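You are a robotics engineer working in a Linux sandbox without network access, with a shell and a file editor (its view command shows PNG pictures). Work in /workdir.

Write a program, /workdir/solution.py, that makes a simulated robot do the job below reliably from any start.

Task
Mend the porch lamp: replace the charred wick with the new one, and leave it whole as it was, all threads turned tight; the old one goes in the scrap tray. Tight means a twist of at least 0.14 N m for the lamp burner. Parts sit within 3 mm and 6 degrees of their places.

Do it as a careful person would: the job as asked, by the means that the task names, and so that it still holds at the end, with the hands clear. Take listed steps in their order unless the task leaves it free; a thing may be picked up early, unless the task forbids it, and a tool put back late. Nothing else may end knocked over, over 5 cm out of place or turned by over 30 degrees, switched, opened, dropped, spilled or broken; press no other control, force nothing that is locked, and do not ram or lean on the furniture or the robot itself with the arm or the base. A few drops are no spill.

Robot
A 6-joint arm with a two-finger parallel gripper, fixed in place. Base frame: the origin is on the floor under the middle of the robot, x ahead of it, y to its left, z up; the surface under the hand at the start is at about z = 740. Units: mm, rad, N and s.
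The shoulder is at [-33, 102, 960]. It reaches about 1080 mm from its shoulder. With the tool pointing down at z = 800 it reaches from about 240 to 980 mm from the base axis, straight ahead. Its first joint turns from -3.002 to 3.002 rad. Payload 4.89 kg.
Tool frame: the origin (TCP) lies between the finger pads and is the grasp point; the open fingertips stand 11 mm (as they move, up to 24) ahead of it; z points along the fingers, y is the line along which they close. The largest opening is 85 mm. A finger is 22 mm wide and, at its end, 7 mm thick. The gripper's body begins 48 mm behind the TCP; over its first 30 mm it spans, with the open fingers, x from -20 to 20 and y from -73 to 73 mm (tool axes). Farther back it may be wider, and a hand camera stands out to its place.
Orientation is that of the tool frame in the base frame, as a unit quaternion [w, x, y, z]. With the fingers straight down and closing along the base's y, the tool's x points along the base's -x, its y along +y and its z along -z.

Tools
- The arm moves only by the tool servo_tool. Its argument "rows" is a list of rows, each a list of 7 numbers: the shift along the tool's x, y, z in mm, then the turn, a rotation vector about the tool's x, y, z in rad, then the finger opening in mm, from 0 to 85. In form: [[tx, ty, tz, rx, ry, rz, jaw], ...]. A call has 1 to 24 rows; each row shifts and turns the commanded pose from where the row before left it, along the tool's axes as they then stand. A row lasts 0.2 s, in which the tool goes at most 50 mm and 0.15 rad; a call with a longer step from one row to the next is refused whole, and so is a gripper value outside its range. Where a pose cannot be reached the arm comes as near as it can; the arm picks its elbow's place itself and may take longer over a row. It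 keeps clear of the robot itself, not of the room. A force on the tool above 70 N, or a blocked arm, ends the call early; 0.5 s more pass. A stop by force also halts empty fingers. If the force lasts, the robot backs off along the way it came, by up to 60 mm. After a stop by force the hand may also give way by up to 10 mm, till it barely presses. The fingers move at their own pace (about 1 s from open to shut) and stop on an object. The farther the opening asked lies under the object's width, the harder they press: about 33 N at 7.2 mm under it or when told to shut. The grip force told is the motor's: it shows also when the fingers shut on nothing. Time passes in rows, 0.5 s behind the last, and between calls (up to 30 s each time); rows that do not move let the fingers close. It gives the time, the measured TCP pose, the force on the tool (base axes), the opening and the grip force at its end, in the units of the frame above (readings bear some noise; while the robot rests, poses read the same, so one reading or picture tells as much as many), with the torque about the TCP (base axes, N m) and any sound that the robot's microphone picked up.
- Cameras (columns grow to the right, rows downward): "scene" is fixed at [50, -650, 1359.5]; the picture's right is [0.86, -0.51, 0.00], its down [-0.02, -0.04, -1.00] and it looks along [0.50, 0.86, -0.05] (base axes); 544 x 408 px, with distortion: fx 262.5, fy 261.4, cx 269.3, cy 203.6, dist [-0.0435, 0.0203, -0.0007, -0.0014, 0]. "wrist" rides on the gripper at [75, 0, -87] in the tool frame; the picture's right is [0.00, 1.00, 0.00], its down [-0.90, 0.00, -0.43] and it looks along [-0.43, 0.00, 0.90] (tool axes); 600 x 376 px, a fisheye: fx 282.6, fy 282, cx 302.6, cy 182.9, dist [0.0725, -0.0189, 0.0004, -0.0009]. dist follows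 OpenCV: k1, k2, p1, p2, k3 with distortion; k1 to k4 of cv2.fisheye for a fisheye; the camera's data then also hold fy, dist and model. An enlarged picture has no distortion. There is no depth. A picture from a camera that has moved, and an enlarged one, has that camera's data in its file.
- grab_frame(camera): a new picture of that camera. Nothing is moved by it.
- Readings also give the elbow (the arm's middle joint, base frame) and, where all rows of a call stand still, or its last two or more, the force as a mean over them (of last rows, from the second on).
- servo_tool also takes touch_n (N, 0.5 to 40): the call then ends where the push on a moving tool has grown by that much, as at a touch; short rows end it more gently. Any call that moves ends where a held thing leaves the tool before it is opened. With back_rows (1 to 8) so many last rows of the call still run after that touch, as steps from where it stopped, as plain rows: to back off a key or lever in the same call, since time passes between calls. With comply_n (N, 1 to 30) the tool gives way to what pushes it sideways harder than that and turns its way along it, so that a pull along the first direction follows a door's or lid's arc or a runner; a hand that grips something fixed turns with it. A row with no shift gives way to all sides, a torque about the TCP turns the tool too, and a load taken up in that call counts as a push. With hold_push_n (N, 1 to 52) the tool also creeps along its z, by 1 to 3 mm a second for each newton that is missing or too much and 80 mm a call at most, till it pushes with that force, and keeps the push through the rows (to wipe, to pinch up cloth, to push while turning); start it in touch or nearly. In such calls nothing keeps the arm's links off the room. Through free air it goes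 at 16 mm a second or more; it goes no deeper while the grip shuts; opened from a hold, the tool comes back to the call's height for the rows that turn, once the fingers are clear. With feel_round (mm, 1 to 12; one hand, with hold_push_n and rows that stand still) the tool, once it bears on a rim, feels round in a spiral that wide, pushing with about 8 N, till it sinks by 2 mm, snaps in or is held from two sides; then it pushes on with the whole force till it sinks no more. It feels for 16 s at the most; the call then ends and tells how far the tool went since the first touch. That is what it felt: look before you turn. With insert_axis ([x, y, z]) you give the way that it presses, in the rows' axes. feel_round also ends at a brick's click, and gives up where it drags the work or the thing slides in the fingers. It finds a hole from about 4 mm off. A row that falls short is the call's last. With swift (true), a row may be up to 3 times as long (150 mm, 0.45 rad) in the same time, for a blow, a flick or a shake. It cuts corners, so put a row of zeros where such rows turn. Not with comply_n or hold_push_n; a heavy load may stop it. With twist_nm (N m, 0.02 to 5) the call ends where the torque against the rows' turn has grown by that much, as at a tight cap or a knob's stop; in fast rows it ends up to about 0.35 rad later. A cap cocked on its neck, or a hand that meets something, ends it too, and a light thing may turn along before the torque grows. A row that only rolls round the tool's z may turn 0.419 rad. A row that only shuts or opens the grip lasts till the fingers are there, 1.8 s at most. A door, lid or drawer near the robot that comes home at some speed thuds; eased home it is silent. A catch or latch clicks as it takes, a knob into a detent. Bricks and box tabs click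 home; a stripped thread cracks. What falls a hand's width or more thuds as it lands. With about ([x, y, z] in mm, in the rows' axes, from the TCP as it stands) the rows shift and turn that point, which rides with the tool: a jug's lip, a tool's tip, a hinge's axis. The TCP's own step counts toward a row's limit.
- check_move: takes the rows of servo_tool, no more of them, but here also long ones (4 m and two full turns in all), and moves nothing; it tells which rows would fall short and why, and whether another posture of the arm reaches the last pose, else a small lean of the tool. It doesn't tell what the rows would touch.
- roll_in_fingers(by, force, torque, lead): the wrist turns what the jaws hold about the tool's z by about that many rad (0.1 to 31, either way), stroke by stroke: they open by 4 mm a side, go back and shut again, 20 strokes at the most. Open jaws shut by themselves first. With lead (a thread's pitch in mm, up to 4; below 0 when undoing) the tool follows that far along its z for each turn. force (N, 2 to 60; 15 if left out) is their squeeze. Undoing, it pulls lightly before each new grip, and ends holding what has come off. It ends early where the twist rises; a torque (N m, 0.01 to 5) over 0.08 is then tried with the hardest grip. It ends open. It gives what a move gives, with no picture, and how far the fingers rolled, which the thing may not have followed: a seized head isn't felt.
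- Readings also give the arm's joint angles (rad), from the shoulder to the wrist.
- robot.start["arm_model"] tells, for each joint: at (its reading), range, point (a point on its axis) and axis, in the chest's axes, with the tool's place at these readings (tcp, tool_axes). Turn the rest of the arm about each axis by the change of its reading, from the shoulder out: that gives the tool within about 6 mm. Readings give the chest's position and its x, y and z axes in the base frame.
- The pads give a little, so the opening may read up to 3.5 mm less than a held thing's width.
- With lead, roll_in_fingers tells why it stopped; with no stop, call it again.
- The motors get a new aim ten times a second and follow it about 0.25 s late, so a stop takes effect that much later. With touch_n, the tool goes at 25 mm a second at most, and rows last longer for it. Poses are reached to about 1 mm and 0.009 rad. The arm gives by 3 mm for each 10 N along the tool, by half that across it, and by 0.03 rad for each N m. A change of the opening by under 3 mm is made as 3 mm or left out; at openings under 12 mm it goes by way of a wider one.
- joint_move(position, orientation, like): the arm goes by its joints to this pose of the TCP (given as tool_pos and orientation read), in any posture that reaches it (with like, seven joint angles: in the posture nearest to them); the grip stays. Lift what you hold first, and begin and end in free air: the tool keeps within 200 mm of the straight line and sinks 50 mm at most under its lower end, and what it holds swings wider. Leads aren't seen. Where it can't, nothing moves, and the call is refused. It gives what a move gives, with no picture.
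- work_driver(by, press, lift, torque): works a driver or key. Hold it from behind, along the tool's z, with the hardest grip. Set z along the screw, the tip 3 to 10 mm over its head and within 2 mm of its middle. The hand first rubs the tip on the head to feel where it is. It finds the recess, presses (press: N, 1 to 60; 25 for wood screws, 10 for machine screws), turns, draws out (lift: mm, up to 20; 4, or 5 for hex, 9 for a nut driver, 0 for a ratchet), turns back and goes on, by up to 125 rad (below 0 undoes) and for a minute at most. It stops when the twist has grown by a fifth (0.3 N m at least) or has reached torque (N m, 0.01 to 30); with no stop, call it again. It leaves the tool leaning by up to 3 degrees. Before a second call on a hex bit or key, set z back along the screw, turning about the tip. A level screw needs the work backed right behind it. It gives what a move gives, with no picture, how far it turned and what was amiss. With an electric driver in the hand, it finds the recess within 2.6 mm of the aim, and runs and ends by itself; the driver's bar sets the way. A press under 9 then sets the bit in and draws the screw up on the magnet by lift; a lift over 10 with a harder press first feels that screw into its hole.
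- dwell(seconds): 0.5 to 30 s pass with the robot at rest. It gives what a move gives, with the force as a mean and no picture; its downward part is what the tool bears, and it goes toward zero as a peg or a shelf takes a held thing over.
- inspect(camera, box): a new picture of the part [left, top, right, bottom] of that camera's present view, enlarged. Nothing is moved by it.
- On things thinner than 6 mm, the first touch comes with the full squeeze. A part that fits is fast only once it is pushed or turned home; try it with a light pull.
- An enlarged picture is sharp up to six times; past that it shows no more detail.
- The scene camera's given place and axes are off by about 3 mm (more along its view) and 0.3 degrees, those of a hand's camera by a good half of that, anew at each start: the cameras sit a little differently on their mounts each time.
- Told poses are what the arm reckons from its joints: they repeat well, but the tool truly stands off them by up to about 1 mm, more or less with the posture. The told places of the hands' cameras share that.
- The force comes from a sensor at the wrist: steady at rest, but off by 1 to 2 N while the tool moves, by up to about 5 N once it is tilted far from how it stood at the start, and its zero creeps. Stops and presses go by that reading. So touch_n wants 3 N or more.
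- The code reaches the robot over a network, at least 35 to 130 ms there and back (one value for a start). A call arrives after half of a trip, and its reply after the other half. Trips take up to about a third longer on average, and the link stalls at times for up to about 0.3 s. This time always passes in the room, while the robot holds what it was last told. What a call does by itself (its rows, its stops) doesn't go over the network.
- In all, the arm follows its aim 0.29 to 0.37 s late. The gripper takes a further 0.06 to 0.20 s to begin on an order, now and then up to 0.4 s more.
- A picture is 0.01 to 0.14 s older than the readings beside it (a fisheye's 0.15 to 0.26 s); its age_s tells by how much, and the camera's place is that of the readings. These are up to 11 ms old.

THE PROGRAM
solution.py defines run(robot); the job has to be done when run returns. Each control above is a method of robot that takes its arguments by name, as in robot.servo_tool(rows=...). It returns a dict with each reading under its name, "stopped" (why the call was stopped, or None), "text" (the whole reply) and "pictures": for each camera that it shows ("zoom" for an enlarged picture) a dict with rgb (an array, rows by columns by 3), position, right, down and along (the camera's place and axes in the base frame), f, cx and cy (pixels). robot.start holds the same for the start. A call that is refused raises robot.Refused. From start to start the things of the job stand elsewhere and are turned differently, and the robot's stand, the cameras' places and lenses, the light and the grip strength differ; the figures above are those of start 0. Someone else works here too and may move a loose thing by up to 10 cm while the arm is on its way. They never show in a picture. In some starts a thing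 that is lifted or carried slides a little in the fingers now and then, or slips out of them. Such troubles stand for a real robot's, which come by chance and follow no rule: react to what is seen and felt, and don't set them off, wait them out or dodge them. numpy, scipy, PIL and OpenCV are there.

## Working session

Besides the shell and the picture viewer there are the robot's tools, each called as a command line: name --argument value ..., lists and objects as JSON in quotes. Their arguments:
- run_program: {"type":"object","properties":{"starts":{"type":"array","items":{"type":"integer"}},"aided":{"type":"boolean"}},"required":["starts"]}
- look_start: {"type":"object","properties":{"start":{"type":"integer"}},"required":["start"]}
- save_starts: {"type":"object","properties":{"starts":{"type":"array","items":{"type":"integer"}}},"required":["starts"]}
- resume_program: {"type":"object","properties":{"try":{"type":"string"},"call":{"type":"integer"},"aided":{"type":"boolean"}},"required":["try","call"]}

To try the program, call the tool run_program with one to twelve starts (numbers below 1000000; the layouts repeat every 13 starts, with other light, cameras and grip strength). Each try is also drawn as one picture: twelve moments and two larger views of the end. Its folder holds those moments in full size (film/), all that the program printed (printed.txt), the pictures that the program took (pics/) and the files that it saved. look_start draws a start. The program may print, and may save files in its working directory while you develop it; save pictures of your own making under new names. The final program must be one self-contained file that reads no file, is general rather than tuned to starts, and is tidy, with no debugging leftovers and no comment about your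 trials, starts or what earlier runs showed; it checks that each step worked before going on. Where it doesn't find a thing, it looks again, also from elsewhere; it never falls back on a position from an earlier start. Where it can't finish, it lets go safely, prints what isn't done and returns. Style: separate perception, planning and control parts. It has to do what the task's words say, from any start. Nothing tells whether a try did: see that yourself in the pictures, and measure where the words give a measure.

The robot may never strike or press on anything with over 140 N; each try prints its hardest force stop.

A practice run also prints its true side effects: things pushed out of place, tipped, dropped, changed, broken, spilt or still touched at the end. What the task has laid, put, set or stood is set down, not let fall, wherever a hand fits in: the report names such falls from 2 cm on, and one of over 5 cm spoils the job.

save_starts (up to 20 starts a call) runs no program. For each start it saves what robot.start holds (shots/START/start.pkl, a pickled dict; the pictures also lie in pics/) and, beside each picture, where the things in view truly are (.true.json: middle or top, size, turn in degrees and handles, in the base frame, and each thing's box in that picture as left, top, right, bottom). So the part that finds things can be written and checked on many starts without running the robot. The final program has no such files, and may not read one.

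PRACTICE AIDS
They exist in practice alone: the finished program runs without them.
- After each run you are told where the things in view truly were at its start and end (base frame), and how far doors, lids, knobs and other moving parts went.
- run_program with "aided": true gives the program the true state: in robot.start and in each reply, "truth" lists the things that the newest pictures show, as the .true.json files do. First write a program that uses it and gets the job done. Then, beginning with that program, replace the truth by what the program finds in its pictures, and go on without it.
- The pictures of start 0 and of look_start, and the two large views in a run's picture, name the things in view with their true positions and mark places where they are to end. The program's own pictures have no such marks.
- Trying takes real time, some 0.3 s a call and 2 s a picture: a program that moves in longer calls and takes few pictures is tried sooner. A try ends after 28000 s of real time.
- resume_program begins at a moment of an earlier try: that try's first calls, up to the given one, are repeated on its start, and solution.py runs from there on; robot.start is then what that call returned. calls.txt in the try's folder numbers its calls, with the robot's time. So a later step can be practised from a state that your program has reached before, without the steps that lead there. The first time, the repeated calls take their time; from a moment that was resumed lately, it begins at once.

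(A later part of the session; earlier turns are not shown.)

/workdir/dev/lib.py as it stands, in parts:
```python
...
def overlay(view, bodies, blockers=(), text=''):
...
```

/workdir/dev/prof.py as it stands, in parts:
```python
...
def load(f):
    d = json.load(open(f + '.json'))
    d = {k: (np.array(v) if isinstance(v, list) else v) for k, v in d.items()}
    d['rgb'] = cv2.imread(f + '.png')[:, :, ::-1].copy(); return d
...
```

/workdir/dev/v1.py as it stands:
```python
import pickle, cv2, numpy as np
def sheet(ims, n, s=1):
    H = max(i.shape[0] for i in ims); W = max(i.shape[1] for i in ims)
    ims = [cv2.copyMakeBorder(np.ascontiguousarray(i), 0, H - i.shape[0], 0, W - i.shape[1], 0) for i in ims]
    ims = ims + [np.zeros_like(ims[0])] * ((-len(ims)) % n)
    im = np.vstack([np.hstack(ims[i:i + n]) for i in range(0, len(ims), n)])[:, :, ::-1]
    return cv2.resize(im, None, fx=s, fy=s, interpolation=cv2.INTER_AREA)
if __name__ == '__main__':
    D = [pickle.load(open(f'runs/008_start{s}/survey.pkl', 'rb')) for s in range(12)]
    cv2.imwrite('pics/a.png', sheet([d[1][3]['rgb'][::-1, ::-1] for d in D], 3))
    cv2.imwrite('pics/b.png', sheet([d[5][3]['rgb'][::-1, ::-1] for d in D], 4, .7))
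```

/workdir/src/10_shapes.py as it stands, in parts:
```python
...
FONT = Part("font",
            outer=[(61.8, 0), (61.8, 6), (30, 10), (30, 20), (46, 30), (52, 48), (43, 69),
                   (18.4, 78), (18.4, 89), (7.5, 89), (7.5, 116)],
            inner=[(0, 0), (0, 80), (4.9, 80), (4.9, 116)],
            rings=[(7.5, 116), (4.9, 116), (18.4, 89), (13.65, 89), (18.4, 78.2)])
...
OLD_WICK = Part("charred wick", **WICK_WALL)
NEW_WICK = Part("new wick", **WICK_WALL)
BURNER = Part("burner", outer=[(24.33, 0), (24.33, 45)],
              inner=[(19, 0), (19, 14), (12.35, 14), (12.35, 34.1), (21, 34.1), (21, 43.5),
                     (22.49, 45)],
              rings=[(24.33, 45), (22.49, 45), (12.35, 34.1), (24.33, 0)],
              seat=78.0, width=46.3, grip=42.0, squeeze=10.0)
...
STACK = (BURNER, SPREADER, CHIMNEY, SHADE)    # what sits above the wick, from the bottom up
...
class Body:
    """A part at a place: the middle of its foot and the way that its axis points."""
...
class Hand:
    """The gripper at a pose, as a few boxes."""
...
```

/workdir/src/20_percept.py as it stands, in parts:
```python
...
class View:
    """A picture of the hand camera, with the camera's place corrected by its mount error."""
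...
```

```bash
cd /workdir; grep -v '^   ' runs/009_start1/printed.txt | cut -c1-210 | head -120
```

```text
  * find_upright enamel shade mid [577.14 666.18 915.66] foot_z 891.6 ax [-0.0, -0.0, 1.0] sup 0.92 view 0.37 (0.3s)  TRUE [578.0, 670.0, 916.0] yaw -39.0 tilt 0
# calibrate
  * find_upright enamel shade mid [579.47 667.05 916.09] foot_z 892.0 ax [0.005, -0.002, 1.0] sup 0.69 view 0.75 (0.1s)  TRUE [578.0, 670.0, 916.0] yaw -39.0 tilt 0
  * find_upright enamel shade mid [579.51 666.72 916.57] foot_z 892.5 ax [0.005, -0.001, 1.0] sup 0.77 view 0.76 (0.1s)  TRUE [578.0, 670.0, 916.0] yaw -39.0 tilt 0
  * find_upright enamel shade mid [581.5  670.3  916.71] foot_z 892.6 ax [0.004, -0.003, 1.0] sup 0.73 view 0.75 (0.1s)  TRUE [578.0, 670.0, 916.0] yaw -39.0 tilt 0
  * find_upright enamel shade mid [576.66 670.12 916.77] foot_z 892.7 ax [0.006, -0.003, 1.0] sup 0.74 view 0.77 (0.1s)  TRUE [578.0, 670.0, 916.0] yaw -39.0 tilt 0
  * find_mount_error [1.79 1.23 2.85]
# search_table new wick
  * find_upright new wick mid [413.82 735.88 769.95] foot_z 749.1 ax [0.0, 0.001, 1.0] sup 0.96 view 1.00 (0.2s)  TRUE [413.0, 737.0, 770.0] yaw 143.0 tilt 0
  * foot_first [0. 0. 1.]
# take_off enamel shade
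  * find_upright enamel shade mid [579.1  669.58 916.13] foot_z 892.0 ax [-0.0, 0.002, 1.0] sup 0.93 view 0.75 (0.1s)  TRUE [578.0, 670.0, 916.0] yaw -39.0 tilt 0
# pick enamel shade 
# stand 
  * find_in_hand enamel shade mid [531.6  346.78 813.86] foot_z 789.8 ax [-0.006, 0.0, 1.0] sup 0.91 view 0.84 (0.5s) tool [ 1.02 -0.96 53.36] TRUE [530.0, 347.0, 813.0] yaw -54.0 tilt 0
# take_off enamel shade
  * find_upright enamel shade mid [529.75 347.   764.61] foot_z 740.5 ax [-0.001, 0.003, 1.0] sup 0.95 view 1.00 (0.1s)  TRUE [528.0, 347.0, 764.0] yaw -54.0 tilt 0
# take_off glass chimney
  * find_upright glass chimney mid [579.85 668.84 920.08] foot_z 852.6 ax [0.002, 0.006, 1.0] sup 0.89 view 1.00 (0.1s)  TRUE [579.0, 670.0, 920.0] yaw -39.0 tilt 0
# pick glass chimney 
# stand 
  * find_in_hand glass chimney mid [679.9  286.99 858.19] foot_z 790.7 ax [0.002, -0.013, 1.0] sup 0.84 view 0.81 (0.6s) tool [ 16.71  -0.06 120.78] TRUE [679.0, 288.0, 858.0] yaw -66.0 tilt 1
# take_off glass chimney
  * find_upright glass chimney mid [680.39 287.98 807.6 ] foot_z 740.1 ax [-0.005, -0.003, 1.0] sup 0.84 view 1.00 (0.1s)  TRUE [679.0, 288.0, 807.0] yaw -66.0 tilt 0
# take_off flame spreader
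  * find_upright flame spreader mid [579.44 669.6  857.81] foot_z 837.8 ax [-0.0, 0.0, 1.0] sup 0.99 view 0.92 (0.0s)  TRUE [578.0, 670.0, 858.0] yaw -39.0 tilt 0
# pick flame spreader 
# stand 
  * find_in_hand flame spreader mid [510.32 507.41 810.3 ] foot_z 790.3 ax [0.016, -0.026, 1.0] sup 0.99 view 0.83 (0.1s) tool [-1.04  0.16 51.29] TRUE [509.0, 507.0, 811.0] yaw -43.0 tilt 2
# take_off flame spreader
  * find_upright flame spreader mid [508.28 506.39 759.69] foot_z 739.7 ax [-0.001, -0.0, 1.0] sup 0.94 view 1.00 (0.1s)  TRUE [507.0, 507.0, 760.0] yaw -44.0 tilt 0
# take_off burner
  * find_upright burner mid [579.16 669.57 841.07] foot_z 818.6 ax [-0.001, 0.002, 1.0] sup 0.92 view 0.93 (0.1s)  TRUE [578.0, 670.0, 841.0] yaw -39.0 tilt 0
# unscrew burner
# stand 
  * find_in_hand burner mid [660.52 446.91 812.54] foot_z 790.0 ax [-0.006, 0.01, 1.0] sup 0.95 view 0.89 (0.3s) tool [-0.51 -0.86 42.17] TRUE [659.0, 447.0, 812.0] yaw -77.0 tilt 0
# take_off burner
  * find_upright burner mid [658.96 446.94 762.84] foot_z 740.3 ax [-0.001, 0.002, 1.0] sup 0.96 view 1.00 (0.1s)  TRUE [658.0, 447.0, 762.0] yaw -77.0 tilt 0
# scrap charred wick
  * find_upright charred wick mid [579.47 669.62 839.64] foot_z 818.7 ax [-0.001, 0.0, 1.0] sup 0.98 view 0.80 (0.0s)  TRUE [578.0, 670.0, 839.0] yaw -39.0 tilt 0
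# pick charred wick 
# stand  
  * find_in_hand charred wick mid [853.3  420.99 810.58] foot_z 789.7 ax [0.001, 0.002, 1.0] sup 0.96 view 0.67 (0.2s) tool [ 0.09 -0.63 41.22] TRUE [852.0, 421.0, 810.0] yaw -63.0 tilt 0
# scrap charred wick
  * find_upright charred wick mid [853.05 420.25 765.58] foot_z 744.7 ax [0.0, 0.002, 1.0] sup 0.98 view 1.00 (0.1s)  TRUE [852.0, 421.0, 765.0] yaw -63.0 tilt 0
# put_on new wick
  * find_upright new wick mid [413.86 737.08 770.68] foot_z 749.8 ax [-0.001, 0.003, 1.0] sup 0.98 view 1.00 (0.1s)  TRUE [413.0, 737.0, 770.0] yaw 143.0 tilt 0
  * foot_first [-0.  0.  1.]
# pick new wick 
# insert
  * find_upright font mid [579.5  669.41 798.24] foot_z 740.2 ax [-0.001, 0.002, 1.0] sup 0.94 view 1.00 (0.1s)  TRUE [578.0, 670.0, 798.0] yaw -39.0 tilt 0
  * find_in_hand new wick mid [627.52 629.73 891.09] foot_z 870.2 ax [0.003, -0.0, 1.0] sup 0.80 view 0.84 (0.2s) tool [ 0.36 -0.62 42.12] TRUE [627.0, 630.0, 890.0] yaw 131.0 tilt 0
  * find_in_hand new wick mid [579.43 669.79 885.22] foot_z 864.3 ax [0.003, -0.001, 1.0] sup 0.80 view 0.83 (0.2s) tool [ 0.32 -0.73 42.08] TRUE [578.0, 670.0, 885.0] yaw 131.0 tilt 0
# put_on new wick
  * find_upright new wick mid [580.11 669.15 839.88] foot_z 819.0 ax [-0.003, 0.001, 1.0] sup 0.98 view 0.80 (0.1s)  TRUE [579.0, 670.0, 839.0] yaw 131.0 tilt 0
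# put_on burner
  * find_upright burner mid [659.03 446.76 762.89] foot_z 740.4 ax [-0.001, 0.002, 1.0] sup 0.97 view 1.00 (0.1s)  TRUE [658.0, 447.0, 762.0] yaw -77.0 tilt 0
# pick burner 
# insert
  * find_upright font mid [579.52 669.23 798.2 ] foot_z 740.2 ax [-0.0, 0.002, 1.0] sup 0.82 view 0.78 (0.1s)  TRUE [578.0, 670.0, 798.0] yaw -39.0 tilt 0
  * find_in_hand burner mid [636.95 620.4  897.22] foot_z 874.7 ax [0.001, -0.001, 1.0] sup 0.95 view 0.90 (0.4s) tool [ 0.53 -0.97 42.27] TRUE [636.0, 621.0, 897.0] yaw -61.0 tilt 0
  * find_in_hand burner mid [579.56 668.96 890.64] foot_z 868.1 ax [0.0, 0.0, 1.0] sup 0.95 view 0.90 (0.4s) tool [ 0.9  -0.92 42.25] TRUE [579.0, 669.0, 890.0] yaw -61.0 tilt 0
# put_on burner
  * find_upright burner mid [579.38 669.27 850.14] foot_z 827.6 ax [-0.002, 0.003, 1.0] sup 0.92 view 1.00 (0.1s)  TRUE [578.0, 670.0, 850.0] yaw -62.0 tilt 0
# tighten burner
# put_on flame spreader
  * find_upright flame spreader mid [508.35 506.22 759.6 ] foot_z 739.6 ax [-0.0, -0.0, 1.0] sup 0.93 view 1.00 (0.0s)  TRUE [507.0, 507.0, 760.0] yaw -44.0 tilt 0
# pick flame spreader 
# insert
  * find_upright burner mid [579.66 669.18 841.18] foot_z 818.7 ax [-0.002, 0.002, 1.0] sup 0.93 view 0.89 (0.1s)  TRUE [578.0, 670.0, 841.0] yaw -63.0 tilt 0
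  * find_in_hand flame spreader mid [628.24 629.28 897.13] foot_z 877.1 ax [0.023, -0.03, 0.999] sup 0.95 view 0.83 (0.1s) tool [-0.84  0.36 51.45] TRUE [627.0, 629.0, 898.0] yaw -40.0 tilt 2
  * find_in_hand flame spreader mid [579.68 668.82 891.1 ] foot_z 871.1 ax [0.002, 0.004, 1.0] sup 0.96 view 0.82 (0.1s) tool [-0.43  0.02 51.54] TRUE [578.0, 669.0, 892.0] yaw -40.0 tilt 1
Trying again: the flame spreader did not go down to its seat.
# put_on flame spreader
# insert
  * find_upright burner mid [579.65 669.15 841.18] foot_z 818.7 ax [-0.0, 0.002, 1.0] sup 0.95 view 0.91 (0.1s)  TRUE [578.0, 670.0, 841.0] yaw -63.0 tilt 0
  * find_in_hand flame spreader mid [628.63 628.34 897.18] foot_z 877.2 ax [-0.021, 0.015, 1.0] sup 0.90 view 0.82 (0.1s) tool [-0.59 -0.5  51.67] TRUE [627.0, 628.0, 898.0] yaw -44.0 tilt 2
  * find_in_hand flame spreader mid [579.23 668.18 891.52] foot_z 871.5 ax [-0.002, -0.002, 1.0] sup 0.91 view 0.82 (0.1s) tool [-0.32 -0.81 51.8 ] TRUE [578.0, 668.0, 892.0] yaw -44.0 tilt 0
# put_on flame spreader
  * find_upright flame spreader mid [580.28 669.42 857.51] foot_z 837.5 ax [-0.002, -0.001, 1.0] sup 1.00 view 0.92 (0.0s)  TRUE [579.0, 669.0, 858.0] yaw -44.0 tilt 0
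# put_on glass chimney
  * find_upright glass chimney mid [680.32 287.74 807.54] foot_z 740.0 ax [-0.005, -0.003, 1.0] sup 0.83 view 1.00 (0.1s)  TRUE [679.0, 288.0, 807.0] yaw -66.0 tilt 0
# pick glass chimney 
# insert
  * find_upright burner mid [579.7  668.8  841.24] foot_z 818.7 ax [-0.001, 0.002, 1.0] sup 0.93 view 0.91 (0.1s)  TRUE [578.0, 670.0, 841.0] yaw -63.0 tilt 0
  * find_in_hand glass chimney mid [638.34 617.   964.41] foot_z 897.0 ax [-0.024, -0.034, 0.999] sup 0.55 view 0.95 (0.5s) tool [ -1.38  -0.43 114.42] TRUE [639.0, 619.0, 959.0] yaw -39.0 tilt 1
  * find_in_hand glass chimney mid [580.   668.31 952.4 ] foot_z 884.9 ax [-0.005, -0.003, 1.0] sup 0.60 view 0.95 (0.4s) tool [ -1.6   -0.33 114.47] TRUE [580.0, 670.0, 947.0] yaw -39.0 tilt 3
Trying again: the glass chimney did not go down to its seat.
# put_on glass chimney
# insert
  * find_upright burner mid [579.61 668.61 841.09] foot_z 818.6 ax [-0.001, 0.002, 1.0] sup 0.97 view 0.90 (0.1s)  TRUE [578.0, 670.0, 841.0] yaw -63.0 tilt 0
  * find_in_hand glass chimney mid [638.83 617.8  958.56] foot_z 891.1 ax [-0.008, -0.006, 1.0] sup 0.53 view 0.93 (0.4s) tool [ -1.84  -0.76 114.49] TRUE [639.0, 620.0, 953.0] yaw -40.0 tilt 2
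  * find_in_hand glass chimney mid [579.5  668.96 953.27] foot_z 885.8 ax [-0.003, -0.003, 1.0] sup 0.58 view 0.95 (0.5s) tool [ -2.46  -0.32 114.59] TRUE [580.0, 670.0, 948.0] yaw -39.0 tilt 3
Trying again: the glass chimney did not go down to its seat.
# put_on glass chimney
# insert
  * find_upright burner mid [579.66 668.8  841.08] foot_z 818.6 ax [-0.0, 0.002, 1.0] sup 0.97 view 0.90 (0.1s)  TRUE [578.0, 670.0, 841.0] yaw -63.0 tilt 0
  * find_in_hand glass chimney mid [638.52 618.4  959.05] foot_z 891.5 ax [-0.002, -0.0, 1.0] sup 0.54 view 0.95 (0.5s) tool [ -2.15  -0.64 114.62] TRUE [639.0, 620.0, 953.0] yaw -39.0 tilt 3
  * find_in_hand glass chimney mid [580.21 668.78 952.53] foot_z 885.0 ax [-0.003, -0.001, 1.0] sup 0.60 view 0.95 (0.5s) tool [ -2.19  -0.29 114.64] TRUE [580.0, 670.0, 947.0] yaw -39.0 tilt 3
Trying again: the glass chimney did not go down to its seat.
# put_on glass chimney
# insert
  * find_upright burner mid [579.57 668.99 841.39] foot_z 818.9 ax [-0.001, 0.001, 1.0] sup 0.96 view 0.90 (0.1s)  TRUE [578.0, 670.0, 841.0] yaw -63.0 tilt 0
  * find_in_hand glass chimney mid [638.43 618.61 959.34] foot_z 891.8 ax [-0.004, -0.002, 1.0] sup 0.51 view 0.96 (0.4s) tool [ -1.8   -0.53 114.74] TRUE [639.0, 620.0, 954.0] yaw -39.0 tilt 2
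  * find_in_hand glass chimney mid [579.91 668.54 953.14] foot_z 885.6 ax [0.008, 0.002, 1.0] sup 0.52 view 0.95 (0.4s) tool [ -1.76  -0.69 114.69] TRUE [580.0, 670.0, 947.0] yaw -39.0 tilt 3
Trying again: the glass chimney did not go down to its seat.
# put_on glass chimney
# insert
  * find_upright burner mid [579.66 668.77 841.07] foot_z 818.6 ax [-0.0, 0.002, 1.0] sup 0.98 view 0.90 (0.1s)  TRUE [578.0, 670.0, 841.0] yaw -63.0 tilt 0
  * find_in_hand glass chimney mid [638.73 618.   959.  ] foot_z 891.5 ax [-0.004, -0.0, 1.0] sup 0.50 view 0.95 (0.4s) tool [ -1.94  -1.   114.79] TRUE [639.0, 620.0, 954.0] yaw -39.0 tilt 2
  * find_in_hand glass chimney mid [579.94 669.24 952.59] foot_z 885.1 ax [0.001, -0.006, 1.0] sup 0.52 view 0.95 (0.5s) tool [ -2.15  -0.77 114.98] TRUE [581.0, 671.0, 947.0] yaw -39.0 tilt 2
Trying again: the glass chimney did not go down to its seat.
# put_on glass chimney
# insert
  * find_upright burner mid [579.67 668.72 841.46] foot_z 819.0 ax [-0.0, 0.002, 1.0] sup 0.98 view 0.90 (0.1s)  TRUE [578.0, 670.0, 841.0] yaw -63.0 tilt 0
  * find_in_hand glass chimney mid [639.   618.62 958.68] foot_z 891.2 ax [0.0, -0.001, 1.0] sup 0.50 view 0.95 (0.4s) tool [ -2.23  -0.76 115.3 ] TRUE [639.0, 621.0, 954.0] yaw -39.0 tilt 2
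  * find_in_hand glass chimney mid [579.92 668.73 953.  ] foot_z 885.5 ax [-0.001, 0.004, 1.0] sup 0.54 view 0.95 (0.4s) tool [ -1.91  -1.02 115.1 ] TRUE [580.0, 671.0, 948.0] yaw -39.0 tilt 2
Trying again: the glass chimney did not go down to its seat.
# put_on glass chimney
# insert
```

View /workdir/runs/009_start1/film.png

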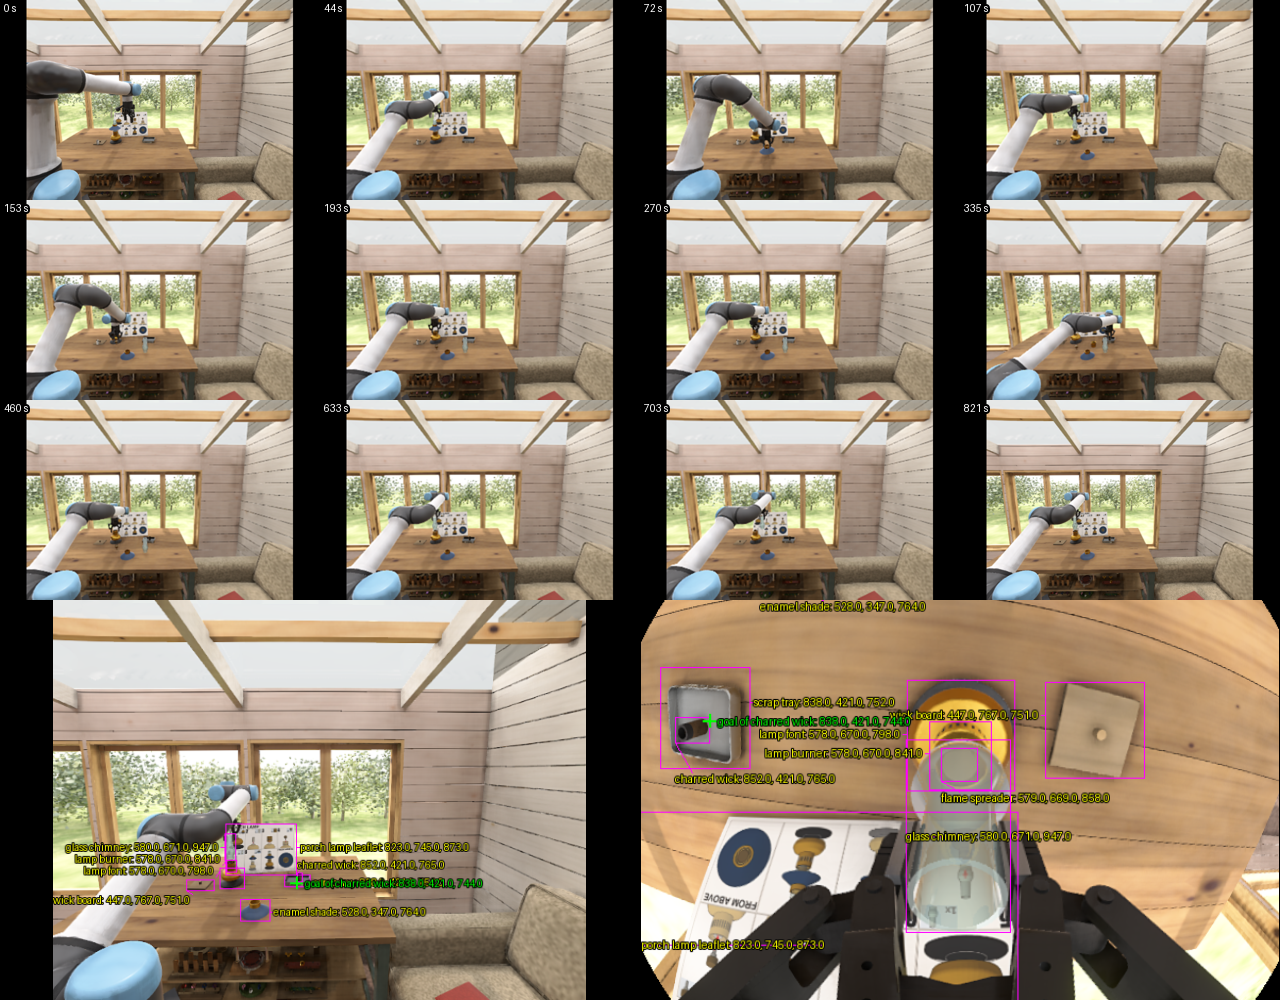

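```bash
cd /workdir; cat >> dev/lib.py <<'E'
PARTS = {p.name: p for p in (FONT, OLD_WICK, NEW_WICK, *STACK)}
PARTS.update({'burner': BURNER, 'font': FONT})
def logof(run): return pickle.load(open(f'/workdir/runs/{run}/log.pkl', 'rb'))
def view_of(run, e):
    f = glob.glob(f'/workdir/runs/{run}/pics/{e["n"]:03d}_*.png')[0]
    pic = dict(e['pic']); pic['rgb'] = cv2.imread(f)[:, :, ::-1].copy()
    return View(pic, Hand(*e['hand']), e['mount'])
def body_of(e): return Body(PARTS[e['part']], e['foot'], e['axis'])
E
cat > dev/ov.py <<'E'
# usage: ov.py run ncols n1 n2 ...
exec(open('/workdir/dev/lib.py').read())
run = sys.argv[1]; L = logof(run); ims = []
for n in map(int, sys.argv[3:]):
    e = max([e for e in L if e['n'] == n], key=lambda e: e['sup'])
    ims.append(overlay(view_of(run, e), [body_of(e)], text=f"{n} {e['fn']} {e['sup']:.2f}"))
cv2.imwrite('/workdir/pics/a.png', sheet(ims, int(sys.argv[2])))
E
python3 - <<'E'
exec(open('/workdir/dev/lib.py').read())
print([(e['n'],e['part'][-8:],e['fn'][5:]) for e in logof('009_start1')][:48])
E
ls runs/009_start1/pics | wc -l; sed -n '/^# unscrew/,/^# stand/p' runs/009_start1/printed.txt | cut -c1-170 | tail -42; sed -n '/^# tighten/,/^# put_on/p' runs/009_start1/printed.txt | cut -c1-200
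```

```text
[(5, 'el shade', 'upright'), (8, 'el shade', 'upright'), (18, 'el shade', 'upright'), (18, 'el shade', 'upright'), (18, 'el shade', 'upright'), (29, 'new wick', 'upright'), (32, 'el shade', 'upright'), (43, 'el shade', 'in_hand'), (55, 'el shade', 'upright'), (59, ' chimney', 'upright'), (71, ' chimney', 'in_hand'), (82, ' chimney', 'upright'), (85, 'spreader', 'upright'), (96, 'spreader', 'in_hand'), (108, 'spreader', 'upright'), (112, 'burner', 'upright'), (170, 'burner', 'in_hand'), (182, 'burner', 'upright'), (186, 'red wick', 'upright'), (197, 'red wick', 'in_hand'), (209, 'red wick', 'upright'), (214, 'new wick', 'upright'), (222, 'font', 'upright'), (224, 'new wick', 'in_hand'), (227, 'new wick', 'in_hand'), (238, 'new wick', 'upright'), (242, 'burner', 'upright'), (250, 'font', 'upright'), (252, 'burner', 'in_hand'), (255, 'burner', 'in_hand'), (265, 'burner', 'upright'), (308, 'spreader', 'upright'), (316, 'burner', 'upright'), (318, 'spreader', 'in_hand'), (321, 'spreader', 'in_hand'), (331, 'burner', 'upright'), (333, 'spreader', 'in_hand'), (336, 'spreader', 'in_hand'), (350, 'spreader', 'upright'), (353, ' chimney', 'upright'), (361, 'burner', 'upright'), (363, ' chimney', 'in_hand'), (366, ' chimney', 'in_hand'), (376, 'burner', 'upright'), (378, ' chimney', 'in_hand'), (381, ' chimney', 'in_hand'), (391, 'burner', 'upright'), (393, ' chimney', 'in_hand')]
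146
   125 t202 n3 d[0. 0. 0.] r0.00 j36  -> [579.4, 670.0, 863.3] F[-0.74, -1.23, -9.29] Mz0.01 g48.9/39.8 
   126 t204 n2 d[0. 0. 0.] r0.00 j36  -> [579.4, 670.0, 863.3] F[-0.96, -1.43, -9.65] Mz0.01 g48.9/39.7 
   127 t206 n2 d[0. 0. 0.] r0.00 j64  -> [579.4, 670.0, 863.3] F[-0.4, -0.48, -0.83] Mz0.01 g64.0/0.0 
   128 t210 n14 d[0. 0. 0.] r5.23 j64  -> [579.1, 669.8, 866.0] F[-0.2, -0.4, -0.1] Mz0.01 g64.0/0.1 
   129 t211 n2 d[-0.2  0.1  3. ] r0.00 j64  -> [578.9, 669.9, 862.5] F[0.2, -0.5, 0.2] Mz0.02 g64.0/0.0 
   130 t212 n3 d[0. 0. 0.] r0.00 j64  -> [578.9, 669.8, 862.6] F[0.02, -0.55, 0.26] Mz0.02 g64.0/0.1 
   131 t214 n2 d[0. 0. 0.] r0.00 j36  -> [578.4, 670.0, 862.7] F[-1.33, -0.12, 0.54] Mz0.01 g48.0/39.5 
   132 t218 n18 d[ 0.   0.  -2.5] r-5.24 j36 {'twist_nm': 1.0} -> [578.7, 669.7, 865.3] F[-0.6, 0.0, 2.2] Mz-0.02 g48.0/39.6 
   133 t220 n2 d[ 0.  -0.  -1.2] r0.00 j36  -> [578.7, 669.7, 865.4] F[0.2, -0.2, 0.2] Mz0.0 g48.0/39.3 
   134 t221 n3 d[0. 0. 0.] r0.00 j36  -> [578.7, 669.7, 865.4] F[0.1, -0.39, -0.18] Mz-0.02 g48.0/40.4 
   135 t222 n2 d[-0.  -0.  -2.3] r0.00 j36  -> [578.7, 669.7, 865.4] F[0.0, -0.8, -7.9] Mz-0.02 g48.0/39.6 
   136 t224 n3 d[0. 0. 0.] r0.00 j36  -> [578.7, 669.7, 865.4] F[-0.17, -1.12, -8.65] Mz-0.02 g48.0/39.9 
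   137 t225 n2 d[0.  0.  0.1] r0.00 j36  -> [578.7, 669.7, 865.4] F[-0.4, -1.5, -9.1] Mz-0.03 g48.0/39.3 
   138 t228 n2 d[0. 0. 0.] r0.00 j64  -> [578.7, 669.7, 865.4] F[0.15, -0.31, -0.27] Mz0.01 g64.4/0.0 
   139 t231 n14 d[0. 0. 0.] r5.24 j64  -> [578.7, 669.9, 867.9] F[0.0, -0.6, 0.2] Mz0.01 g64.4/0.0 
   140 t232 n2 d[-0.1  0.5  2.2] r0.00 j64  -> [579.8, 669.8, 866.1] F[-0.2, -0.1, 0.5] Mz0.01 g64.4/0.1 
   141 t233 n2 d[-0.4 -0.5  0.4] r0.00 j64  -> [579.1, 669.3, 866.1] F[-0.2, -0.2, 0.1] Mz0.01 g64.4/0.1 
   142 t235 n3 d[0. 0. 0.] r0.00 j64  -> [579.1, 669.3, 866.1] F[-0.11, -0.13, 0.21] Mz0.01 g64.4/0.2 
   143 t236 n2 d[0. 0. 0.] r0.00 j36  -> [578.5, 670.1, 866.1] F[-0.86, 0.83, 1.45] Mz0.02 g47.6/39.5 
   144 t241 n18 d[ 0.   0.  -2.5] r-5.24 j36 {'twist_nm': 1.0} -> [577.4, 669.7, 868.6] F[-4.6, -1.8, 3.7] Mz-0.03 g46.8/38.7 
   145 t242 n2 d[-0.   0.  -1.2] r0.00 j36  -> [577.4, 669.7, 868.6] F[-4.2, -0.5, 1.3] Mz-0.03 g46.8/38.3 
   146 t243 n3 d[0. 0. 0.] r0.00 j36  -> [577.4, 669.7, 868.6] F[-4.0, -0.65, 1.51] Mz-0.01 g46.8/38.3 
   147 t244 n2 d[ 0.   0.  -2.4] r0.00 j36  -> [577.4, 669.7, 868.6] F[-3.6, -0.1, -1.7] Mz0.0 g46.8/38.6 
   148 t246 n3 d[0. 0. 0.] r0.00 j36  -> [577.5, 669.7, 868.6] F[-3.64, -0.22, -2.05] Mz0.01 g46.8/38.8 
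   149 t247 n2 d[-0.1 -0.  -3.6] r-0.00 j36  -> [577.5, 669.7, 868.6] F[-2.7, 0.9, -9.3] Mz0.01 g46.8/38.4 
   150 t248 n3 d[0. 0. 0.] r0.00 j36  -> [577.5, 669.7, 868.6] F[-2.56, 0.81, -9.04] Mz0.02 g46.8/38.6 
   151 t250 n2 d[-0.1 -0.  -0. ] r-0.00 j36  -> [577.5, 669.6, 868.6] F[-2.7, 1.0, -9.2] Mz0.05 g46.8/38.8 
   152 t252 n2 d[0. 0. 0.] r0.00 j64  -> [577.5, 669.6, 868.6] F[-0.3, 0.02, -0.2] Mz0.0 g64.0/0.1 
   153 t255 n14 d[0. 0. 0.] r5.24 j64  -> [578.9, 669.9, 874.8] F[0.1, -0.9, -0.5] Mz0.0 g64.0/0.2 
   154 t256 n2 d[-0.2  0.3  6.6] r-0.01 j64  -> [579.2, 669.0, 868.0] F[-0.5, -0.4, 0.5] Mz0.02 g64.0/0.1 
   155 t257 n2 d[ 0.5 -0.2 -0.2] r0.00 j64  -> [579.1, 669.2, 868.3] F[-0.5, -0.3, 0.6] Mz0.02 g64.0/0.0 
   156 t259 n3 d[0. 0. 0.] r0.00 j64  -> [579.1, 669.2, 868.2] F[-0.46, -0.41, 0.52] Mz0.02 g64.0/0.2 
   157 t261 n2 d[0. 0. 0.] r0.00 j36  -> [578.6, 669.5, 868.5] F[-1.91, 0.43, 0.71] Mz0.03 g48.9/39.6 
   158 t265 n18 d[ 0.   0.  -2.5] r-5.24 j36 {'twist_nm': 1.0} -> [578.5, 669.6, 869.9] F[0.8, 0.0, 0.3] Mz0.0 g48.9/39.4 
   159 t266 n2 d[-0.  -0.  -1.2] r0.00 j36  -> [578.6, 669.8, 870.5] F[0.3, -0.2, -0.6] Mz0.0 g48.9/39.8 
   160 t268 n3 d[0. 0. 0.] r0.00 j36  -> [578.6, 669.8, 870.5] F[0.46, -0.08, -0.65] Mz0.0 g48.9/39.3 
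   161 t269 n2 d[-0.1  0.2 -1.8] r-0.00 j36  -> [578.6, 669.8, 872.3] F[0.3, -0.5, -0.8] Mz-0.01 g48.9/40.2 
   162 t270 n3 d[0. 0. 0.] r0.00 j36  -> [578.6, 669.7, 872.2] F[0.18, -0.53, -0.9] Mz0.01 g48.9/39.7 
   163 t271 n2 d[-0.1  0.1 -1.3] r-0.00 j36  -> [578.6, 669.8, 874.2] F[0.5, -0.8, -0.8] Mz-0.01 g48.9/39.6 
   164 t273 n3 d[0. 0. 0.] r0.00 j36  -> [578.6, 669.8, 874.2] F[0.25, -0.66, -0.96] Mz0.0 g48.9/39.5 
   165 t275 n10 d[ -0.1  -0.2 -36.3] r0.00 j36 {'touch_n': 9.0} -> [578.6, 669.9, 909.9] F[0.4, -0.1, -1.2] Mz0.0 g48.9/39.7 
# stand 
# tighten burner
   266 t443 n20 d[ 0.6 -0.1 14.6] r-2.42 j68  -> [579.0, 670.0, 893.3] F[0.1, 0.0, 0.4] Mz0.01 g68.7/0.0 
   267 t445 n6 d[ 0.1  0.8 23.7] r0.00 j68 {'touch_n': 6.0} -> [579.5, 669.4, 870.4] F[0.1, -0.1, 0.6] Mz0.02 g68.7/0.0 
   268 t446 n2 d[-0.2  0.1  0.8] r0.01 j68  -> [578.6, 668.7, 869.3] F[0.4, -0.4, -0.1] Mz0.02 g68.7/0.2 
   269 t448 n2 d[ 0.9 -0.5 -0.3] r0.00 j68  -> [579.4, 669.2, 869.5] F[0.0, -0.3, -0.1] Mz0.01 g68.7/0.0 
   270 t449 n3 d[0. 0. 0.] r0.00 j68  -> [579.4, 669.2, 869.5] F[0.07, -0.18, -0.1] Mz0.01 g68.7/0.1 
   271 t451 n2 d[0. 0. 0.] r0.00 j36  -> [579.5, 670.1, 869.7] F[-0.01, 1.58, 0.16] Mz0.01 g48.9/40.3 
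   272 t457 n24 d[0. 0. 0.] r4.65 j36 {'hold_push_n': 5.0, 'twist_nm': 0.12} -> [578.4, 670.7, 867.4] F[-3.5, 3.5, 5.7] Mz0.04 g48.9/39.6 
   273 t458 n3 d[0. 0. 0.] r0.58 j36 {'hold_push_n': 5.0, 'twist_nm': 0.12} -> [578.9, 670.7, 867.2] F[-3.8, 3.1, 5.2] Mz0.04 g48.9/39.6 
   274 t460 n2 d[0. 0. 0.] r0.00 j64  -> [578.8, 670.7, 867.2] F[-0.55, -0.62, 0.23] Mz0.0 g64.0/0.0 
   275 t464 n14 d[0. 0. 0.] r-5.23 j64  -> [579.7, 669.4, 865.1] F[-0.4, -0.4, 0.1] Mz0.01 g64.0/0.0 
   276 t465 n2 d[-0.3  0.  -2. ] r-0.00 j64  -> [580.0, 669.3, 867.1] F[0.6, 0.2, -0.2] Mz-0.01 g64.0/0.1 
   277 t466 n2 d[-0.6 -0.1 -0. ] r-0.00 j64  -> [578.5, 669.5, 866.8] F[0.3, 0.1, -0.1] Mz0.0 g64.0/0.0 
   278 t468 n2 d[ 0.8  0.4 -0.3] r-0.00 j64  -> [580.0, 669.3, 867.1] F[0.7, 0.0, -0.5] Mz0.01 g64.0/0.1 
   279 t469 n2 d[-0.6 -0.1 -0. ] r-0.00 j64  -> [579.2, 668.7, 867.2] F[0.0, -0.4, -0.5] Mz0.01 g64.0/0.1 
   280 t470 n3 d[0. 0. 0.] r0.00 j64  -> [579.2, 668.7, 867.1] F[0.2, -0.35, -0.6] Mz0.0 g64.0/0.0 
   281 t472 n2 d[0. 0. 0.] r0.00 j36  -> [578.7, 669.8, 867.6] F[0.38, 2.09, 0.3] Mz0.03 g47.6/39.9 
   282 t477 n24 d[0. 0. 0.] r4.65 j36 {'hold_push_n': 5.0, 'twist_nm': 0.12} -> [578.5, 670.3, 865.3] F[-1.3, 2.3, 3.9] Mz0.02 g47.6/39.5 
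   283 t479 n3 d[0. 0. 0.] r0.58 j36 {'hold_push_n': 5.0, 'twist_nm': 0.12} -> [578.7, 670.2, 865.0] F[-1.6, 1.9, 5.4] Mz0.04 g47.6/40.0 
   284 t481 n2 d[0. 0. 0.] r0.00 j64  -> [578.7, 670.3, 865.1] F[0.16, 0.15, 0.22] Mz0.01 g64.8/0.0 
   285 t484 n14 d[0. 0. 0.] r-5.24 j64  -> [579.1, 669.1, 862.6] F[0.4, -0.2, 0.3] Mz0.0 g64.8/0.1 
   286 t485 n2 d[ 0.3 -0.1 -1.9] r-0.00 j64  -> [579.3, 668.9, 864.6] F[0.2, -0.3, 0.1] Mz0.01 g64.8/0.0 
   287 t487 n3 d[0. 0. 0.] r0.00 j64  -> [579.2, 668.9, 864.5] F[0.14, -0.3, 0.11] Mz0.0 g64.8/0.1 
   288 t489 n2 d[0. 0. 0.] r0.00 j36  -> [579.2, 669.7, 864.7] F[0.14, 1.62, 0.44] Mz0.0 g48.0/39.5 
   289 t494 n24 d[0. 0. 0.] r4.65 j36 {'hold_push_n': 5.0, 'twist_nm': 0.12} -> [578.4, 670.3, 862.4] F[-1.0, 2.9, 5.3] Mz0.03 g48.0/39.5 
   290 t496 n3 d[0. 0. 0.] r0.58 j36 {'hold_push_n': 5.0, 'twist_nm': 0.12} -> [578.7, 670.2, 862.1] F[-1.4, 1.7, 4.4] Mz0.04 g48.0/39.6 
   291 t498 n2 d[0. 0. 0.] r0.00 j64  -> [578.7, 670.2, 862.1] F[0.11, -0.44, 0.62] Mz0.02 g64.0/0.0 
   292 t501 n14 d[0. 0. 0.] r-5.23 j64  -> [579.6, 669.4, 859.9] F[0.3, -0.4, -0.2] Mz0.01 g64.0/0.1 
   293 t502 n2 d[-0.2  0.1 -2. ] r0.00 j64  -> [579.4, 669.0, 861.6] F[0.4, -0.5, 0.4] Mz0.01 g64.0/0.1 
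   294 t504 n3 d[0. 0. 0.] r0.00 j64  -> [579.4, 669.0, 861.5] F[0.41, -0.42, 0.37] Mz0.0 g64.0/0.1 
   295 t506 n2 d[0. 0. 0.] r0.00 j36  -> [579.4, 669.6, 862.1] F[0.3, 1.33, 0.36] Mz0.0 g48.9/39.3 
   296 t510 n24 d[0. 0. 0.] r4.65 j36 {'hold_push_n': 5.0, 'twist_nm': 0.12} -> [578.0, 669.5, 860.5] F[-0.1, 0.3, 1.5] Mz-0.13 g48.9/40.1 stopped in row 17: the torque grew by the amount asked; the c
   297 t511 n1 d[0. 0. 0.] r0.06 j36  -> [578.0, 669.5, 860.5] F[0.3, 0.3, 0.1] Mz0.17 g48.9/39.9 
   298 t512 n1 d[0. 0. 0.] r0.06 j36  -> [578.0, 669.6, 860.4] F[0.5, -0.2, -0.1] Mz0.21 g48.9/40.0 
   299 t513 n1 d[0. 0. 0.] r0.06 j36  -> [578.0, 669.6, 860.4] F[0.3, -0.3, -0.5] Mz0.24 g48.9/39.6 
   300 t514 n1 d[0. 0. 0.] r0.06 j36  -> [578.0, 669.7, 860.4] F[0.5, -0.3, 0.3] Mz0.26 g48.9/39.8 
   301 t515 n1 d[0. 0. 0.] r0.06 j36  -> [578.0, 669.7, 860.3] F[1.0, -0.5, 0.3] Mz0.27 g48.9/39.9 
   302 t516 n1 d[0. 0. 0.] r0.06 j36  -> [578.5, 669.8, 860.4] F[1.7, 0.1, 0.0] Mz0.54 g48.9/39.4 
   303 t517 n2 d[0. 0. 0.] r0.00 j64  -> [578.5, 669.8, 860.4] F[0.22, -0.31, -0.07] Mz0.01 g64.0/0.1 
# put_on flame spreader
```

```bash
cd /workdir; python3 dev/ov.py 009_start1 3 71 363 366 318 321 82; sed -n '/^# put_on flame/,/^# put_on glass/p' runs/009_start1/printed.txt | cut -c1-190 | sed -n '14,60p'
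```

```text
   313 t533 n6 d[ -0.   -0.4 -95.9] r0.00 j16  -> [508.5, 506.2, 924.6] F[0.2, -0.4, -0.9] Mz0.0 g26.7/36.4 
   314 t535 n6 d[-170.7  -12.3   -4.1] r-0.07 j16  -> [627.6, 629.0, 928.4] F[-0.2, -0.6, -0.4] Mz0.01 g26.7/36.3 
   315 t536 n3 d[0. 0. 0.] r0.00 j16  -> [627.6, 628.9, 928.6] F[-0.1, -0.65, -0.42] Mz0.01 g26.7/36.2 
   316 inspect [333, 115, 449, 231]
  * find_upright burner mid [579.66 669.18 841.18] foot_z 818.7 ax [-0.002, 0.002, 1.0] sup 0.93 view 0.89 (0.1s)  TRUE [578.0, 670.0, 841.0] yaw -63.0 tilt 0
   317 t538 n3 d[0. 0. 0.] r0.00 j16  -> [627.6, 628.9, 928.6] F[-0.13, -0.67, -0.41] Mz0.01 g26.7/36.1 
   318 inspect [226, 142, 371, 287]
  * find_in_hand flame spreader mid [628.24 629.28 897.13] foot_z 877.1 ax [0.023, -0.03, 0.999] sup 0.95 view 0.83 (0.1s) tool [-0.84  0.36 51.45] TRUE [627.0, 629.0, 898.0] yaw -40.0 tilt 
   319 t540 n5 d[-2. 64.  5.] r0.00 j16  -> [578.2, 670.1, 922.6] F[0.4, -0.7, -0.9] Mz0.01 g26.7/36.5 
   320 t541 n3 d[0. 0. 0.] r0.00 j16  -> [578.2, 670.1, 922.6] F[0.33, -0.83, -0.64] Mz0.01 g26.7/36.5 
   321 inspect [225, 143, 370, 288]
  * find_in_hand flame spreader mid [579.68 668.82 891.1 ] foot_z 871.1 ax [0.002, 0.004, 1.0] sup 0.96 view 0.82 (0.1s) tool [-0.43  0.02 51.54] TRUE [578.0, 669.0, 892.0] yaw -40.0 tilt 1
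   322 t543 n2 d[-0.1  0.1 -0.3] r-0.00 j16  -> [578.2, 670.0, 922.6] F[1.3, -0.4, -0.6] Mz-0.01 g26.7/36.2 
   323 t544 n3 d[0. 0. 0.] r0.00 j16  -> [578.2, 670.0, 922.6] F[1.24, -0.39, -0.48] Mz0.0 g26.7/36.5 
   324 t550 n24 d[-0.2  1.2 28.2] r0.00 j16 {'touch_n': 5.0} -> [577.7, 670.4, 894.3] F[0.5, -0.4, 0.0] Mz0.02 g26.7/36.2 
   325 t551 n11 d[-0.1  0.6 12.9] r0.00 j16 {'touch_n': 5.0} -> [577.8, 670.7, 893.0] F[0.8, -0.5, 1.0] Mz0.02 g26.7/36.4 stopped in row 5: the force on the tool changed by as much as was as
   326 t552 n3 d[0. 0. 0.] r0.00 j16  -> [577.7, 670.7, 893.0] F[0.8, -0.34, 0.52] Mz0.01 g26.7/36.2 
   327 t555 n8 d[  0.1  -1.1 -29.8] r0.00 j16 {'touch_n': 9.0} -> [576.8, 671.4, 922.5] F[0.4, -0.8, -1.3] Mz0.01 g26.5/36.5 
Trying again: the flame spreader did not go down to its seat.
# put_on flame spreader
# insert
   328 t556 n2 d[ 0.  -0.1 -2.4] r0.00 j16  -> [577.0, 671.6, 924.6] F[0.4, -0.2, -0.4] Mz0.0 g26.5/36.0 
   329 t557 n3 d[  2.7 -65.2  -1.7] r-0.00 j16  -> [627.4, 629.5, 928.9] F[-0.1, -0.1, 0.2] Mz0.0 g26.5/35.6 
   330 t559 n3 d[0. 0. 0.] r0.00 j16  -> [627.1, 629.6, 928.8] F[-0.17, -0.1, 0.19] Mz0.0 g26.5/35.8 
   331 inspect [337, 117, 454, 234]
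  * find_upright burner mid [579.65 669.15 841.18] foot_z 818.7 ax [-0.0, 0.002, 1.0] sup 0.95 view 0.91 (0.1s)  TRUE [578.0, 670.0, 841.0] yaw -63.0 tilt 0
   332 t560 n3 d[0. 0. 0.] r0.00 j16  -> [627.1, 629.6, 928.8] F[-0.2, -0.09, 0.19] Mz0.0 g26.5/36.0 
   333 inspect [224, 143, 369, 287]
  * find_in_hand flame spreader mid [628.63 628.34 897.18] foot_z 877.2 ax [-0.021, 0.015, 1.0] sup 0.90 view 0.82 (0.1s) tool [-0.59 -0.5  51.67] TRUE [627.0, 628.0, 898.0] yaw -44.0 tilt 2
   334 t562 n5 d[-2.2 63.   3.9] r-0.00 j16  -> [578.1, 669.4, 923.4] F[0.9, -0.5, 0.5] Mz0.0 g26.5/36.2 
   335 t564 n3 d[0. 0. 0.] r0.00 j16  -> [578.3, 669.2, 923.3] F[0.82, -0.4, 0.23] Mz0.01 g26.5/36.5 
   336 inspect [225, 143, 369, 288]
  * find_in_hand flame spreader mid [579.23 668.18 891.52] foot_z 871.5 ax [-0.002, -0.002, 1.0] sup 0.91 view 0.82 (0.1s) tool [-0.32 -0.81 51.8 ] TRUE [578.0, 668.0, 892.0] yaw -44.0 tilt 
   337 t565 n2 d[-1.1  0.2  0.2] r0.00 j16  -> [579.2, 669.6, 923.2] F[0.7, -0.8, -0.1] Mz0.01 g26.5/35.6 
   338 t566 n2 d[-0.2  0.7  0.1] r0.00 j16  -> [578.3, 670.6, 923.0] F[0.5, -0.5, -0.5] Mz0.0 g26.5/36.6 
   339 t567 n2 d[ 0.  -0.6 -0.1] r0.00 j16  -> [578.3, 670.5, 923.1] F[0.6, -0.7, -0.2] Mz0.01 g26.5/35.7 
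   340 t568 n2 d[-0.  -0.6 -0. ] r-0.00 j16  -> [579.2, 669.8, 923.2] F[0.6, -0.6, 0.0] Mz0.0 g26.5/36.0 
   341 t570 n3 d[0. 0. 0.] r0.00 j16  -> [579.2, 669.8, 923.1] F[0.61, -0.54, -0.06] Mz0.0 g26.5/35.6 
   342 t575 n24 d[-0.3  0.7 28.3] r-0.00 j16 {'touch_n': 5.0} -> [579.5, 670.2, 894.8] F[0.0, 0.2, 0.5] Mz0.02 g26.5/35.9 
   343 t578 n11 d[-0.1  0.3 13. ] r-0.00 j16 {'touch_n': 5.0} -> [579.6, 670.2, 889.1] F[0.0, -0.1, 0.5] Mz0.02 g26.5/35.5 stopped in row 9: the force on the tool changed by as much as was a
   344 t579 n3 d[0. 0. 0.] r0.00 j16  -> [579.5, 670.2, 889.1] F[-0.12, -0.3, 0.24] Mz0.02 g26.5/36.2 
   345 t581 n2 d[0. 0. 0.] r0.00 j44  -> [579.5, 670.2, 889.1] F[-0.2, -0.33, 0.06] Mz0.02 g44.4/0.1 
   346 t582 n3 d[  0.2  -0.2 -20.5] r0.00 j44  -> [579.5, 670.1, 909.2] F[-0.2, -0.6, -0.5] Mz0.0 g44.4/0.0 
# put_on flame spreader
   347 t583 n2 d[ 0.  -0.  -0.4] r0.00 j44  -> [579.7, 670.2, 910.1] F[0.4, -0.7, -0.5] Mz-0.01 g44.4/0.0 
   348 t584 n2 d[ 0.4 -1.2 -3.2] r0.00 j85  -> [579.5, 668.9, 913.5] F[0.5, 0.1, -0.2] Mz0.0 g85.3/0.0 
   349 t586 n3 d[0. 0. 0.] r0.00 j85  -> [579.5, 668.9, 913.3] F[0.61, 0.1, -0.15] Mz0.01 g85.3/0.1 Traceback (most recent call last):
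  File "/workdir/dev/ov.py", line 6, in <module>
    ims.append(overlay(view_of(run, e), [body_of(e)], text=f"{n} {e['fn']} {e['sup']:.2f}"))
                       ~~~~~~~^^^^^^^^
  File "<string>", line 29, in view_of
IndexError: list index out of range
```

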